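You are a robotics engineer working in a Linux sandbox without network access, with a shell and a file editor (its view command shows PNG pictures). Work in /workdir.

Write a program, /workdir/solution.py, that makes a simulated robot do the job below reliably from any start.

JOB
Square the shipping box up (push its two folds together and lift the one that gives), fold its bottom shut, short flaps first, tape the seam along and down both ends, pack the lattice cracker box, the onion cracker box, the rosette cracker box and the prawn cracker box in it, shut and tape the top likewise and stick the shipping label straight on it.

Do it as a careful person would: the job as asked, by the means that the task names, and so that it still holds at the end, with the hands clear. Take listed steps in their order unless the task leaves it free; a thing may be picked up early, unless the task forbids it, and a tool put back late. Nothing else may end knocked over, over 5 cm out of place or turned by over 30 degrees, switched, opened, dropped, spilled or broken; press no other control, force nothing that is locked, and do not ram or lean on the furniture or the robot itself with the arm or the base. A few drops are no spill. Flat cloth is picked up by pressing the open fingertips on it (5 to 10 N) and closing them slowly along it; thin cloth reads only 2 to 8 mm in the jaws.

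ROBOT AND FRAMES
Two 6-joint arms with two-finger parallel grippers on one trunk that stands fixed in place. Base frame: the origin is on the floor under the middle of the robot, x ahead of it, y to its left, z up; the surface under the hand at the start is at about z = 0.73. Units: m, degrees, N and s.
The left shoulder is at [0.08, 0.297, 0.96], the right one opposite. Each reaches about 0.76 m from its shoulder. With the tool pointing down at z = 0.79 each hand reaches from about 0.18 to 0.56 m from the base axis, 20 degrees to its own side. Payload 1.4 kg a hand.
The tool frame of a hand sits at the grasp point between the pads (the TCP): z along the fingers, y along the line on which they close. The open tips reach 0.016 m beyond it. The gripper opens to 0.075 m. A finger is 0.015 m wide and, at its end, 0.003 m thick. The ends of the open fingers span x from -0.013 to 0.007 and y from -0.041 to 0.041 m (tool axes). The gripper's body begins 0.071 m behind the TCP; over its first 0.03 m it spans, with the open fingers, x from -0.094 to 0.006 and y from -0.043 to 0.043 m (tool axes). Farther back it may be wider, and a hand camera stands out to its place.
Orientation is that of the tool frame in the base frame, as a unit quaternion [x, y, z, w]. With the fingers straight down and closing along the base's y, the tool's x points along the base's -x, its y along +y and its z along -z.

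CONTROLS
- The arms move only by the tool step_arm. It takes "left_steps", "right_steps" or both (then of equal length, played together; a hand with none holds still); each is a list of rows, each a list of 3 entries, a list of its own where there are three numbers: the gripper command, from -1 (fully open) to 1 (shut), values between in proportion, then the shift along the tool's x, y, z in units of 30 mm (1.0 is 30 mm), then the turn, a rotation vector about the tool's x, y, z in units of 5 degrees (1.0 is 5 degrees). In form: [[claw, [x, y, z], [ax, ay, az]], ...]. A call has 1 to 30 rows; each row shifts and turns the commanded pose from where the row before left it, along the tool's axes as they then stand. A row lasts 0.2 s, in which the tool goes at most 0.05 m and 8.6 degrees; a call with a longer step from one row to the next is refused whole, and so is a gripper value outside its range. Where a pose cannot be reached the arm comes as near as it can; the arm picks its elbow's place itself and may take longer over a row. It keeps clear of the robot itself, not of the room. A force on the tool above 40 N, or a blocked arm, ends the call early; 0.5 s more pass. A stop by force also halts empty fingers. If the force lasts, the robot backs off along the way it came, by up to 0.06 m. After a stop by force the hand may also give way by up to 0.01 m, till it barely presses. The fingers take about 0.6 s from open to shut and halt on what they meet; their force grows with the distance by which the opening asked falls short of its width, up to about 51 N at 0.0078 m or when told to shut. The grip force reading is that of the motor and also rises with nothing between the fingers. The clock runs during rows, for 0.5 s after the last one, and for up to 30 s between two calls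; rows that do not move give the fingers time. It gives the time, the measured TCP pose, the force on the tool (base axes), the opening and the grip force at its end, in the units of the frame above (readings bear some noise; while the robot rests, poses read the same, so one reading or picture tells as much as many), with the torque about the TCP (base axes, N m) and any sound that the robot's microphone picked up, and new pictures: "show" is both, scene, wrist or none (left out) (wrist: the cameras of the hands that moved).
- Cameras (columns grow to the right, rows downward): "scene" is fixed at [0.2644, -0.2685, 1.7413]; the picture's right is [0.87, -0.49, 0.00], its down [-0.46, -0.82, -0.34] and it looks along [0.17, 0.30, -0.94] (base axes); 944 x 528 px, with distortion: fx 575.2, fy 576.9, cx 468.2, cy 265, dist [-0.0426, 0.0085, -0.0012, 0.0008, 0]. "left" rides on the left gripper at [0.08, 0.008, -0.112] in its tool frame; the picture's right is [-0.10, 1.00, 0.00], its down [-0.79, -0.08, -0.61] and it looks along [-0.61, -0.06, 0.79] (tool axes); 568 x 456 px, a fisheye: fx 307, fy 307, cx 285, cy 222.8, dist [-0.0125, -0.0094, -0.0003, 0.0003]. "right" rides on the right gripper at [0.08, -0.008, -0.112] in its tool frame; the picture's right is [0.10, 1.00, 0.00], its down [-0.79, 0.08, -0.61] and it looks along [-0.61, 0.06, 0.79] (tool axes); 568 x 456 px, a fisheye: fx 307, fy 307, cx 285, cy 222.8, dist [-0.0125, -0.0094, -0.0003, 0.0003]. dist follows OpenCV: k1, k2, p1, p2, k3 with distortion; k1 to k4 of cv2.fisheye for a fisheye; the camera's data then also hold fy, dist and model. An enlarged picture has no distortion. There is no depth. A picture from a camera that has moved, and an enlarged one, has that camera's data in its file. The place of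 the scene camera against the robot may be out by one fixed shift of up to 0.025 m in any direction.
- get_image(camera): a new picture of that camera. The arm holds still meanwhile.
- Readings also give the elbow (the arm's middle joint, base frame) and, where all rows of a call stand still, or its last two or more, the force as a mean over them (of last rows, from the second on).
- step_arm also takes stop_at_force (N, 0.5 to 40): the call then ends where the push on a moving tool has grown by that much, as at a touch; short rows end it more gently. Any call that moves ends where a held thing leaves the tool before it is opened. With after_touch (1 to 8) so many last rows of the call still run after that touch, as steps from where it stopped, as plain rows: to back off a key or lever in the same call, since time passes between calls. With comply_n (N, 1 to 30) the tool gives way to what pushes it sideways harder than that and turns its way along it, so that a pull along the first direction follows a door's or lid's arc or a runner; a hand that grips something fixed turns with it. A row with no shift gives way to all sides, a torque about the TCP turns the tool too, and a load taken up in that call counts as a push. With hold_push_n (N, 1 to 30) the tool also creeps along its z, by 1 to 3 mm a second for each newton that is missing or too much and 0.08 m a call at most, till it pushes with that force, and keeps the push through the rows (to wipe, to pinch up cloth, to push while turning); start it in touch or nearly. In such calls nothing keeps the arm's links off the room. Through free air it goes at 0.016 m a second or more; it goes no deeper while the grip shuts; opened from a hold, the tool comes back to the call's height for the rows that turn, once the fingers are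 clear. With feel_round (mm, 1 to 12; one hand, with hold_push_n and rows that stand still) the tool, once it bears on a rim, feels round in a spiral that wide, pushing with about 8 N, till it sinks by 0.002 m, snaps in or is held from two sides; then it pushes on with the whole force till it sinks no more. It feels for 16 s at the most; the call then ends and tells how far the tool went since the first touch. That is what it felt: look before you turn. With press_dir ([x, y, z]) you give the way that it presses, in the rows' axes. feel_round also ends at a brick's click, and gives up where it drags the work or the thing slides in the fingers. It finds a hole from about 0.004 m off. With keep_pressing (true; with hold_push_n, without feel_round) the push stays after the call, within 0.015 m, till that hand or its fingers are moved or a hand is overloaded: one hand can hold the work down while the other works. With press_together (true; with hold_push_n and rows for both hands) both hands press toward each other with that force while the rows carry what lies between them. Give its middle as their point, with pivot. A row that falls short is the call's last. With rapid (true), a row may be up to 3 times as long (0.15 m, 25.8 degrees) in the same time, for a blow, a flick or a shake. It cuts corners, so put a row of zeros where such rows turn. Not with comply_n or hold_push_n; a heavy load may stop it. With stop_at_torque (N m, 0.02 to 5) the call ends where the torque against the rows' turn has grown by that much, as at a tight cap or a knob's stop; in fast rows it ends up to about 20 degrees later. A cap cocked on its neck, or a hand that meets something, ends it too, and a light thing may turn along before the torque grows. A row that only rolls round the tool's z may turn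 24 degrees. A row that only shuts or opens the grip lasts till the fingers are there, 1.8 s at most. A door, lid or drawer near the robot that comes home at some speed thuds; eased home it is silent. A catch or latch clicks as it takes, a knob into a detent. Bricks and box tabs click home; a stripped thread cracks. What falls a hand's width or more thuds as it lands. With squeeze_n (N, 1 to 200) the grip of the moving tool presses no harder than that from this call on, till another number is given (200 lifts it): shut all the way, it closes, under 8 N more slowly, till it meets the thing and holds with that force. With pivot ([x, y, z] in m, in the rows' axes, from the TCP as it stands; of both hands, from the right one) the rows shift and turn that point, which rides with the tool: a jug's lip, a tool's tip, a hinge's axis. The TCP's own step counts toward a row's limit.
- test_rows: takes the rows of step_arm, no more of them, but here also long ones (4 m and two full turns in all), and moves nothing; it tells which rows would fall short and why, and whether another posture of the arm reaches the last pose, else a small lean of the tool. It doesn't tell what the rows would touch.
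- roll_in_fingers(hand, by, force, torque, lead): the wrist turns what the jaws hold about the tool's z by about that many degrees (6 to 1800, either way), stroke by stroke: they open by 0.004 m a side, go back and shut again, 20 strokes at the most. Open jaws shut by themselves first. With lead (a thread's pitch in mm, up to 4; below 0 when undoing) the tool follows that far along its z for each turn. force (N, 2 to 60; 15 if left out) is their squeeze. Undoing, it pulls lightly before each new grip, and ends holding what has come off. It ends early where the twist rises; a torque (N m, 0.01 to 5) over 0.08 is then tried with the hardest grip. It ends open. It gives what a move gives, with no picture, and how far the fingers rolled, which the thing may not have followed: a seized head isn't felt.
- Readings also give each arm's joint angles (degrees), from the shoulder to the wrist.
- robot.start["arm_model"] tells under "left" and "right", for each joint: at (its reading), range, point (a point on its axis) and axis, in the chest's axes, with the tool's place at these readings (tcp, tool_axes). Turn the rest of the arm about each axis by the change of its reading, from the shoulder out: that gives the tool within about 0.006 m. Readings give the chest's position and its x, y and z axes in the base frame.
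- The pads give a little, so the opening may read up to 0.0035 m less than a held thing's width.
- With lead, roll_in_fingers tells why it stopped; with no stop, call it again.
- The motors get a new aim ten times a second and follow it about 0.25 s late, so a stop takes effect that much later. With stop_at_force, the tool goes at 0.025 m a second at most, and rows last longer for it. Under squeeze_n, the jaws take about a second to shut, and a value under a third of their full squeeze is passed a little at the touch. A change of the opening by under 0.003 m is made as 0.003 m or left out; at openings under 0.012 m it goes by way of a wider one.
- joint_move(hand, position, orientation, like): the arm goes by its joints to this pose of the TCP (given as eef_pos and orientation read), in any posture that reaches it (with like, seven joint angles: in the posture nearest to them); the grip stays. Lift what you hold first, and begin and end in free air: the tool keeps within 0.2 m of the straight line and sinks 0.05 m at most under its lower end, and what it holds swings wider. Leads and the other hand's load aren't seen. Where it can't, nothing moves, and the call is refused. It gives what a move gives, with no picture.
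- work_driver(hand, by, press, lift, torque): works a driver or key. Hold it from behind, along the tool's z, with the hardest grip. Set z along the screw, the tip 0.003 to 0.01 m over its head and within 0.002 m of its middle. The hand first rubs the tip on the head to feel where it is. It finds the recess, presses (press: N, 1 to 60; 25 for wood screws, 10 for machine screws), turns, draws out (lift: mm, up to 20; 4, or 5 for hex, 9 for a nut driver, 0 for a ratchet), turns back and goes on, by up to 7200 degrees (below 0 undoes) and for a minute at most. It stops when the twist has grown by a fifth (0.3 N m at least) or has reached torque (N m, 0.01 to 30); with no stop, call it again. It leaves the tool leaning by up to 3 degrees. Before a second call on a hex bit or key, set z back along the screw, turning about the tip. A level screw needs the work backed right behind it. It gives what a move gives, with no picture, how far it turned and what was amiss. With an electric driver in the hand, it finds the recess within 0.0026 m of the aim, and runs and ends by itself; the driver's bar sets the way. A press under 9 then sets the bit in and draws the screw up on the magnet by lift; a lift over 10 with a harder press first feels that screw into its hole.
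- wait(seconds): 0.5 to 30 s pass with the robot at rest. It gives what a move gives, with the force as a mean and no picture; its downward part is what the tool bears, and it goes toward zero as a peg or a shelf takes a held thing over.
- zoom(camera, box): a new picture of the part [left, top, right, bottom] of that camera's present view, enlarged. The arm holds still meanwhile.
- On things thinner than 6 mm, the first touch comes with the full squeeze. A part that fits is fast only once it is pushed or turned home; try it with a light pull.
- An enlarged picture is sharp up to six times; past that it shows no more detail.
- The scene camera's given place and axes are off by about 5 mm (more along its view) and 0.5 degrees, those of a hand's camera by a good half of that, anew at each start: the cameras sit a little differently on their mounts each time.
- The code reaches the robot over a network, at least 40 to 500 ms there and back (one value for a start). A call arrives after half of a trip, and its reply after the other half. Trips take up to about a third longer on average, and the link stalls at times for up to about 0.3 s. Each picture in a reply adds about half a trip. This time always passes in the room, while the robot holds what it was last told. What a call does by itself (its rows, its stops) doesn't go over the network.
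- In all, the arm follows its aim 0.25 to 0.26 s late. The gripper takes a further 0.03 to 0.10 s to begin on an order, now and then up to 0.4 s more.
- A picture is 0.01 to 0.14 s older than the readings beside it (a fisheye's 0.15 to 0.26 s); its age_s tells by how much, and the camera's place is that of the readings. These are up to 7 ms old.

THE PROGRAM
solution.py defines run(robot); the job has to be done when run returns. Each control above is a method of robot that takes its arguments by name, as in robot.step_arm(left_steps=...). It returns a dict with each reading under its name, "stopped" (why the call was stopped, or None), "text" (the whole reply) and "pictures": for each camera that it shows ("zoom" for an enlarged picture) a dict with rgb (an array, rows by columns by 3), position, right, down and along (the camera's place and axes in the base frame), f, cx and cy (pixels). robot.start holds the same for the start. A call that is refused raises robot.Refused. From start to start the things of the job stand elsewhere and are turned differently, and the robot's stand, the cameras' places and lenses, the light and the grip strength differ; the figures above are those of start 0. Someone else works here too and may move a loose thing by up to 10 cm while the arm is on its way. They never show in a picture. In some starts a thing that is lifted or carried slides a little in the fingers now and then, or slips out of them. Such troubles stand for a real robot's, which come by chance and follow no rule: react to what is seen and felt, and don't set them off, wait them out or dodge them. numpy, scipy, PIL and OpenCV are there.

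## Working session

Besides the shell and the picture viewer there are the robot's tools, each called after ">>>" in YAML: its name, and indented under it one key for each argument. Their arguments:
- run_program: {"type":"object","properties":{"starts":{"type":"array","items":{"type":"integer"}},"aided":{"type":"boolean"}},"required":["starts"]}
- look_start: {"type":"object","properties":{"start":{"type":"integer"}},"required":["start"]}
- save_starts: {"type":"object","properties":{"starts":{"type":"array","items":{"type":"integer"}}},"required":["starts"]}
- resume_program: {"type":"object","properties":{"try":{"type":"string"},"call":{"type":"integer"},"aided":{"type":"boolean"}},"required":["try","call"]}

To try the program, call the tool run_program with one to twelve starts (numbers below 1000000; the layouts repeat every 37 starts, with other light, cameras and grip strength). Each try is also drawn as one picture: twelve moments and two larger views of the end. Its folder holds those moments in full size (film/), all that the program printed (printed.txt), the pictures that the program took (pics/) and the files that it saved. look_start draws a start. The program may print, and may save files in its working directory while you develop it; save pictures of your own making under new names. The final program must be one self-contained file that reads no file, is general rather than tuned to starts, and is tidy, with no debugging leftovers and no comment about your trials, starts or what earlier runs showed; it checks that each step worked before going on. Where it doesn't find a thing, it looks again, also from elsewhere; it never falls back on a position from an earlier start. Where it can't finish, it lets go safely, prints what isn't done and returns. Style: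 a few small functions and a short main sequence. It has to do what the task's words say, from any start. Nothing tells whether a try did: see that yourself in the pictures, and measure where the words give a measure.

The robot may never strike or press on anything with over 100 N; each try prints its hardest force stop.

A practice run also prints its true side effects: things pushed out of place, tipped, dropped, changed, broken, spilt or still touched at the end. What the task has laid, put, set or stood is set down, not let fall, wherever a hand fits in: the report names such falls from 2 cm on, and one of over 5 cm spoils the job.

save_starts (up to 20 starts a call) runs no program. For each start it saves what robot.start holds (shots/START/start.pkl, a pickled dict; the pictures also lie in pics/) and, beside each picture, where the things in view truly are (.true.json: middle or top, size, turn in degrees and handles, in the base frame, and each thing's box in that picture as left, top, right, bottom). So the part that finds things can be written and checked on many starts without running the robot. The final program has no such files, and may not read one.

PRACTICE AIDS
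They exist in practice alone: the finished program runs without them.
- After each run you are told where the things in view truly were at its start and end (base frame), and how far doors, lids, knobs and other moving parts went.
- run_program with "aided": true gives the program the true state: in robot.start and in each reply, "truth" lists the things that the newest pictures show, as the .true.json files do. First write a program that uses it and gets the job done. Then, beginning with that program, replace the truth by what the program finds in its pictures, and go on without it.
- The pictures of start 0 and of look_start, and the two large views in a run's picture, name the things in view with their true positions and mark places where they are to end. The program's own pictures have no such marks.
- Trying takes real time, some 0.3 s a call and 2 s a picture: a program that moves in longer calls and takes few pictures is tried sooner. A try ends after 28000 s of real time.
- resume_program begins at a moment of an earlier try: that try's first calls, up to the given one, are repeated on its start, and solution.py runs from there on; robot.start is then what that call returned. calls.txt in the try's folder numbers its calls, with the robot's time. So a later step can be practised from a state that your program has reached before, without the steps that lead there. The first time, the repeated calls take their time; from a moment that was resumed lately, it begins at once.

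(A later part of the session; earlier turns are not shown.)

View /workdir/pics/a.png

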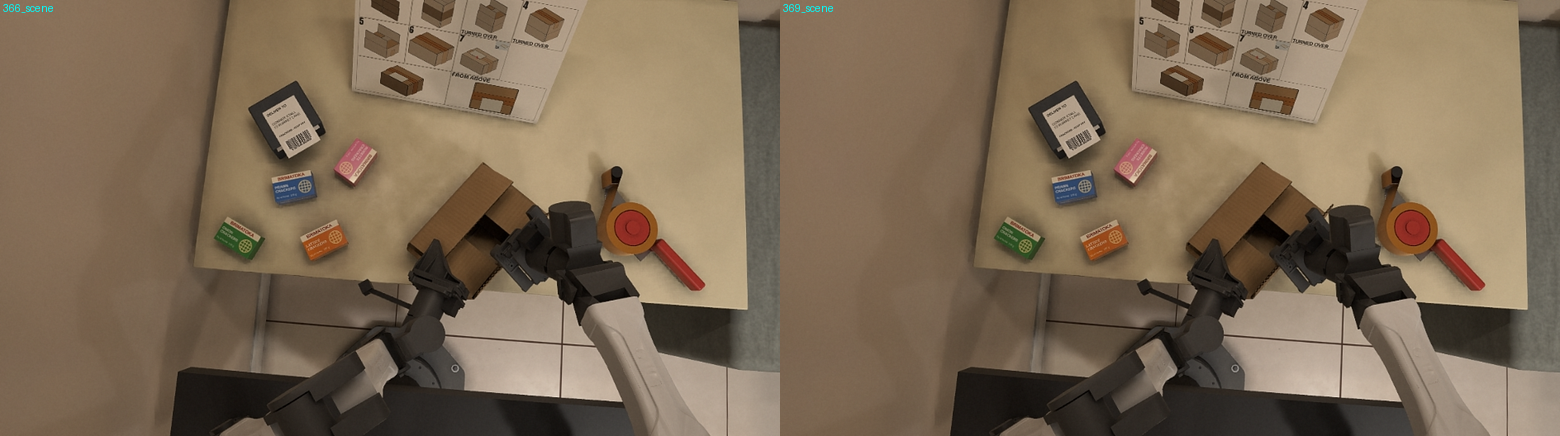

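```bash
cd /workdir; ls; ls dev; wc -l dev/*.py
```

```text
dev
lay.py
pics
runs
shots
solution.py
start0
calchk.py
cam.py
col.py
crop.py
e1.py
e10.py
e11.py
e12.py
e13.py
e14.py
e15.py
e16.py
e17.py
e18.py
e19.py
e2.py
e20.py
e21.py
e22.py
e23.py
e24.py
e25.py
e26.py
e27.py
e28.py
e29.py
e3.py
e30.py
e31.py
e32.py
e33.py
e34.py
e35.py
e36.py
e37.py
e4.py
e5.py
e6.py
e7.py
e8.py
e9.py
fl.py
gun.py
gunshape.py
kin.py
last.sh
lib0.py
mk.sh
mk7.sh
mont.py
pk.py
pl.py
steps.py
top.py
tp.py
vk.py
   19 dev/calchk.py
   22 dev/cam.py
  253 dev/col.py
    7 dev/crop.py
   22 dev/e1.py
   12 dev/e10.py
   29 dev/e11.py
   23 dev/e12.py
   12 dev/e13.py
   19 dev/e14.py
    4 dev/e15.py
   22 dev/e16.py
   30 dev/e17.py
    2 dev/e18.py
   15 dev/e19.py
   18 dev/e2.py
   24 dev/e20.py
   21 dev/e21.py
   24 dev/e22.py
   14 dev/e23.py
    5 dev/e24.py
   22 dev/e25.py
    8 dev/e26.py
   16 dev/e27.py
    5 dev/e28.py
   15 dev/e29.py
   19 dev/e3.py
    4 dev/e30.py
    8 dev/e31.py
   24 dev/e32.py
   23 dev/e33.py
    4 dev/e34.py
    7 dev/e35.py
    8 dev/e36.py
   12 dev/e37.py
   14 dev/e4.py
   17 dev/e5.py
   15 dev/e6.py
   13 dev/e7.py
   20 dev/e8.py
   22 dev/e9.py
   28 dev/fl.py
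   35 dev/gun.py
   13 dev/gunshape.py
   90 dev/kin.py
  101 dev/lib0.py
   14 dev/mont.py
   39 dev/pk.py
   37 dev/pl.py
   69 dev/steps.py
  101 dev/top.py
   49 dev/tp.py
   37 dev/vk.py
 1486 total
```

```bash
cd /workdir; cat dev/mk7.sh dev/last.sh; cat dev/lib0.py dev/kin.py
```

```text
#!/bin/bash
cd /workdir; dev/mk.sh dev/lib0.py dev/kin.py dev/gun.py dev/steps.py dev/col.py dev/vk.py dev/pl.py dev/tp.py dev/fl.py "$@"
#!/bin/bash
# last.sh [n pics] [cols] [width] [pattern]: log + montage of the latest run
cd /workdir; d=$(ls -d runs/* | tail -1); echo $d; cut -c1-${W:-200} $d/log.txt | tail -${L:-70}; grep -i -A6 "traceback" $d/printed.txt | head -20
python3 dev/mont.py pics/a.png ${2:-3} ${3:-520} $(ls $d/pics/*${4:-}.png | tail -${1:-3})
import numpy as np, cv2, json, pickle
from scipy.spatial.transform import Rotation as Rot
from PIL import Image
np.set_printoptions(precision=4,suppress=True,linewidth=200)
def unit(v):
    v=np.asarray(v,float); return v/np.linalg.norm(v)
def rot(axis,deg): return Rot.from_rotvec(unit(axis)*np.radians(deg)).as_matrix()
def pose(p,R):
    T=np.eye(4); T[:3,:3]=R; T[:3,3]=p; return T
def frame(z,x):
    z=unit(z); y=unit(np.cross(z,x)); return np.array([np.cross(y,z),y,z]).T
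def down(yaw=0,pitch=0):
    return rot([0,0,1],yaw)@rot([0,1,0],-pitch)@np.diag([-1.,1,-1])
def lerp(A,B,s):
    w=Rot.from_matrix(A[:3,:3].T@B[:3,:3]).as_rotvec()
    return pose(A[:3,3]*(1-s)+B[:3,3]*s,A[:3,:3]@Rot.from_rotvec(w*s).as_matrix())
def gap(A,B):
    return np.linalg.norm(A[:3,3]-B[:3,3]),np.degrees(Rot.from_matrix(A[:3,:3].T@B[:3,:3]).magnitude())
def measured(r,h): return pose(r[h+'_eef_pos'],Rot.from_quat(r[h+'_orientation']).as_matrix())
def tr(r,name):
    for t in r.get('truth',[]):
        if t['name']==name: return t
class Bot:
    def __init__(s,robot,resume=None):
        s.robot=robot; s.r=robot.start; s.hist={}
        if resume:
            H=pickle.load(open(f'/workdir/runs/{resume}/cmds.pkl','rb')); s.hist=H
            t=max(k for k in H if k<=s.r['time']+1e-6); s.cmd,s.grip=H[t]; s.hist={k:v for k,v in H.items() if k<=t}
            s.cmd=dict(s.cmd); s.grip=dict(s.grip)
            s.sc=robot.get_image(camera='scene')['pictures']['scene']; return
        s.sc=robot.get_image(camera='scene')['pictures']['scene']
        s.cmd={h:measured(s.r,h) for h in('left','right')}
        s.grip={h:(-1. if s.r[h+'_grip_width']>0.07 else 1.) for h in('left','right')}
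    def T(s,h): return measured(s.r,h)
    def go(s,left=None,right=None,v=0.03,w=6.,gl=None,gr=None,hold=0,**kw):
        paths={h:([p] if isinstance(p,np.ndarray) else list(p)) for h,p in(('left',left),('right',right)) if p is not None}
        for h,g in(('left',gl),('right',gr)):
            if g is not None:
                s.grip[h]=g
                if h not in paths: paths[h]=[s.cmd[h]]*max([1]+[len(p) for p in paths.values()])
        n=len(next(iter(paths.values()))); seq={h:[s.cmd[h]] for h in paths}
        for i in range(n):
            m=1
            for h in paths:
                d,a=gap(seq[h][-1],paths[h][i]); m=max(m,int(np.ceil(d/v-1e-6)),int(np.ceil(a/w-1e-6)))
            for h in paths:
                A=seq[h][-1]; seq[h]+=[within(h,lerp(A,paths[h][i],(k+1)/m)) for k in range(m)]
        for h in paths: seq[h]+=[seq[h][-1]]*hold
        N=len(seq[h])-1
        for a in range(0,N,30):
            b=min(N,a+30); args={}
            for h in paths:
                rows=[]
                for k in range(a,b):
                    D=np.linalg.inv(seq[h][k])@seq[h][k+1]
                    rows.append([float(s.grip[h]),(D[:3,3]/0.03).tolist(),(np.degrees(Rot.from_matrix(D[:3,:3]).as_rotvec())/5).tolist()])
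                args[h+'_steps']=rows
            k2=dict(kw)
            if b<N: k2.pop('show',None)
            s.r=s.robot.step_arm(**args,**k2)
            for h in paths: s.cmd[h]=seq[h][b]
            if s.r['stopped']:
                print('STOPPED',s.r['stopped'])
                for h in paths: s.cmd[h]=s.T(h)
                break
        s.hist[s.r['time']]=(dict(s.cmd),dict(s.grip)); pickle.dump(s.hist,open('cmds.pkl','wb'))
        if 'short' in s.r['text']: print('SHORT',[l for l in s.r['text'].split('\n') if 'short' in l])
        return s.r
    def rep(s,tag=''):
        o=f'{tag} t={s.r["time"]} n={s.robot._n-1}'
        for h in('left','right'):
            T=s.T(h); e=(T[:3,3]-s.cmd[h][:3,3])*1000; a=np.degrees(Rot.from_matrix(T[:3,:3]@s.cmd[h][:3,:3].T).as_rotvec())
            o+=f'\n   {h[0]} p={T[:3,3].round(3)} e={e.round(1)} a={a.round(1)} F={s.r[h+"_contact_force"]} w={s.r[h+"_grip_width"]} q={np.round(s.r[h+"_joint angles"]).astype(int)[[0,1,3,4,5,6]]}'
        print(o)
import builtins
_log=open('log.txt','w') if __name__!='__main__' or True else None
def print(*a,**k):
    builtins.print(*a,**k,file=_log); _log.flush()
def camR(p): 
    u,_,v=np.linalg.svd(np.array([p['right'],p['down'],p['along']],float).T); return u@v
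def project(p,P,R=None,t=None):
    R=camR(p) if R is None else R; t=np.array(p['position']) if t is None else t
    q=(np.atleast_2d(P)-t)@R
    f=p['f']; fy=p.get('fy',f); m=p.get('model')
    if m=='fisheye':
        r=np.hypot(q[:,0],q[:,1])+1e-12; th=np.arctan2(r,q[:,2]); k=p['dist']
        d=th*(1+k[0]*th**2+k[1]*th**4+k[2]*th**6+k[3]*th**8)
        x,y=q[:,0]/r*d,q[:,1]/r*d
    else:
        x,y=q[:,0]/q[:,2],q[:,1]/q[:,2]
        if m=='radial':
            k1,k2,p1,p2,k3=p['dist']; r2=x*x+y*y; s=1+k1*r2+k2*r2**2+k3*r2**3
            x,y=x*s+2*p1*x*y+p2*(r2+2*x*x), y*s+p1*(r2+2*y*y)+2*p2*x*y
    return np.c_[p['cx']+f*x,p['cy']+fy*y]
def zoomat(b,P,rad,cam='scene'):
    p=b.sc if cam=='scene' else b.robot.get_image(camera=cam)['pictures'][cam]
    H,W=p['rgb'].shape[:2]
    u,v=project(p,P)[0]; k=rad*p['f']/np.linalg.norm(np.array(P)-p['position'])
    hh=min(k,H/2); ww=min(hh*W/H,W/2); u=np.clip(u,ww,W-ww); v=np.clip(v,hh,H-hh)
    r=b.robot.zoom(camera=cam,box=[int(u-ww),int(v-hh),int(u+ww),int(v+hh)])
    return r
LIM=np.array([[-148,148],[-88,118],[2,175],[-88,88],[2,178],[-118,118]],float)
SIDE={'left':1.,'right':-1.}
def fk(h,q,links=False):
    s=SIDE[h]; q=np.asarray(q,float)
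    R=rot([0,0,1],-s*q[0]); p=np.array([0.06,0.3*s,0.96])+R@[0.02,0,0]; pts=[p]
    R=R@rot([0,1,0],q[1]); p=p+R@[0,0,0.264]; pts.append(p)
    R=R@rot([0,1,0],q[2]); p=p+R@[-0.06,0,0.245]; pts.append(p)
    R=R@rot([0,1,0],q[3]); p=p+R@[0,0,0.074]; pts.append(p)
    R=R@rot([1,0,0],-s*(q[4]-90))@rot([0,0,1],-s*q[5]); p=p+R@[0.044,0,0.1665]
    return (pose(p,R),pts) if links else pose(p,R)
def ik(h,T):
    s=SIDE[h]; R=T[:3,:3]; W=T[:3,3]-R@[0.044,0,0.1665]-[0.06,0.3*s,0.96]
    az=np.degrees(np.arctan2(W[1],W[0])); A=rot([0,0,1],az); M=A.T@R
    ph=np.arctan2(M[0,2],M[2,2]); ph=ph+2*np.pi*(ph<-np.pi/4)
    yaw=np.degrees(np.arcsin(np.clip(-M[1,2],-1,1)))
    N=(rot([0,1,0],np.degrees(ph))@rot([1,0,0],yaw)).T@M
    roll=np.degrees(np.arctan2(N[1,0],N[0,0]))
    r=np.hypot(W[0],W[1])-0.02-0.074*np.sin(ph); z=W[2]-0.074*np.cos(ph)
    a,b=0.264,np.hypot(0.06,0.245); c=(r*r+z*z-a*a-b*b)/(2*a*b)
    e=np.arccos(np.clip(c,-1,1)); q2=np.degrees(np.arctan2(r,z)-np.arctan2(b*np.sin(e),a+b*np.cos(e)))
    q3=np.degrees(e+np.arctan2(0.06,0.245))
    q=np.array([-s*az,q2,q3,np.degrees(ph)-q2-q3,90-s*yaw,-s*roll])
    m=min((q-LIM[:,0]).min(),(LIM[:,1]-q).min(),np.degrees(e)-15 if c<1 else -15-100*(c-1))
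    return q,m
def joints(r,h): return np.array(r[h+'_joint angles'])[[0,1,3,4,5,6]]
def jpath(h,A,B,n=8):
    qa,qb=ik(h,A)[0],ik(h,B)[0]
    return [fk(h,qa+(qb-qa)*(k+1)/n) for k in range(n-1)]+[B]
def jgo(b,left=None,right=None,**kw):
    a={}
    for h,T in(('left',left),('right',right)):
        if T is not None:
            q,m=ik(h,T)
            if m<0: print('UNREACHABLE',h,q.round(),m)
            a[h]=jpath(h,b.cmd[h],T)
    return b.go(**a,**kw)
def up(T,dz): return pose(T[:3,3]+[0,0,dz],T[:3,:3])
def sh(T,d): return pose(T[:3,3]+d,T[:3,:3])
def tip(p,R,o=(-0.003,0,0.016)): return pose(np.array(p)-R@o,R)
def boxstate(r):
    o=[]
    for t in r.get('truth',[]):
        if t['name']=='shipping box': o.append(f"box {t['centre']} yaw {t['yaw']} tilt {t['tilt']}")
        elif 'now' in t: o.append(f"{''.join(w[0] for w in t['name'].split()[2:])}={t['now']}")
    return ' '.join(sorted(o))
KP=np.array([80,80,80,10,10,10.])
def jac(h,q):
    T=fk(h,q); J=np.zeros((6,6))
    for i in range(6):
        d=np.zeros(6); d[i]=0.01; U=fk(h,q+d)
        J[:3,i]=(U[:3,3]-T[:3,3])/np.radians(0.01); J[3:,i]=Rot.from_matrix(U[:3,:3]@T[:3,:3].T).as_rotvec()/np.radians(0.01)
    return J
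def push(h,T,F,at=None):
    q=ik(h,T)[0]; F=np.array(F,float); M=np.zeros(3) if at is None else np.cross(np.array(at)-T[:3,3],F)
    return fk(h,q+np.degrees(jac(h,q).T@np.r_[F,M]/KP))
def dq(b,h):
    q=joints(b.r,h); d=ik(h,b.cmd[h])[0]-q
    tau=jac(h,q).T@np.r_[b.r[h+'_contact_force'],b.r[h+'_ft_torque']]
    print('   dq',h,d.round(1),'tau',tau.round(2),'kp',(-tau/np.radians(d)).round(0))
def flatframe(r):
    i=tr(r,'shipping box inside'); R=rot([0,0,1],i['yaw'])
    return pose(np.r_[i['top'][:2],0.73]+R@[0.08,0.045,0],R)
def lean(toward,tilt,roll):
    """fingers down, leaning so the tips point toward the heading (deg) by tilt; roll = heading of tool -x"""
    return rot([np.sin(np.radians(toward)),-np.cos(np.radians(toward)),0],tilt)@down(roll)
def boxframe(r):
    t=tr(r,'shipping box'); return pose([t['centre'][0],t['centre'][1],0.73],rot([0,0,1],t['yaw']))
def boxstate(r):
    o={};s=''
    for t in r.get('truth',[]):
        if t['name']=='shipping box': s=f"box {t['centre']} yaw {t['yaw']} tilt {t['tilt']}"
        elif 'now' in t: o[''.join(w[0] for w in t['name'].split()[2:])]=t['now']
    w=o.get('lw',o.get('rw',180-o.get('bw',np.nan)))
    return f"{s} wall {w} bot(l,r,f,b) {[o.get(k+'bf') for k in 'lrfb']} top {[o.get(k+'tf') for k in 'lrfb']}"
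def rep2(b,tag,hs=('left','right')):
    o=f'{tag} t={b.r["time"]}'
    for h in hs:
        T=b.T(h); o+=f' | {h[0]} {T[:3,3].round(3)} e={((T[:3,3]-b.cmd[h][:3,3])*1000).round().astype(int)} F={np.round(b.r[h+"_contact_force"]).astype(int)} w={b.r[h+"_grip_width"]*1000:.0f}'
    print(o+'\n     '+boxstate(b.r))
def sync(b,h,T):
    q=ik(h,T)[0]
    b.r=b.robot.joint_move(hand=h,position=T[:3,3].tolist(),orientation=Rot.from_matrix(T[:3,:3]).as_quat().tolist(),like=[q[0],q[1],0,q[2],q[3],q[4],q[5]]); b.cmd[h]=T

def within(h,T):
    q,m=ik(h,T)
    if m>1: return T
    assert m>-12,('unreachable',h,q.round(),m)
    print('  clamp',h,q.round(),round(m))
    q[2]=max(q[2],30); return fk(h,np.clip(q,LIM[:,0]+1,LIM[:,1]-1))
def gap2grip(w): return 1-2*w/0.075
```

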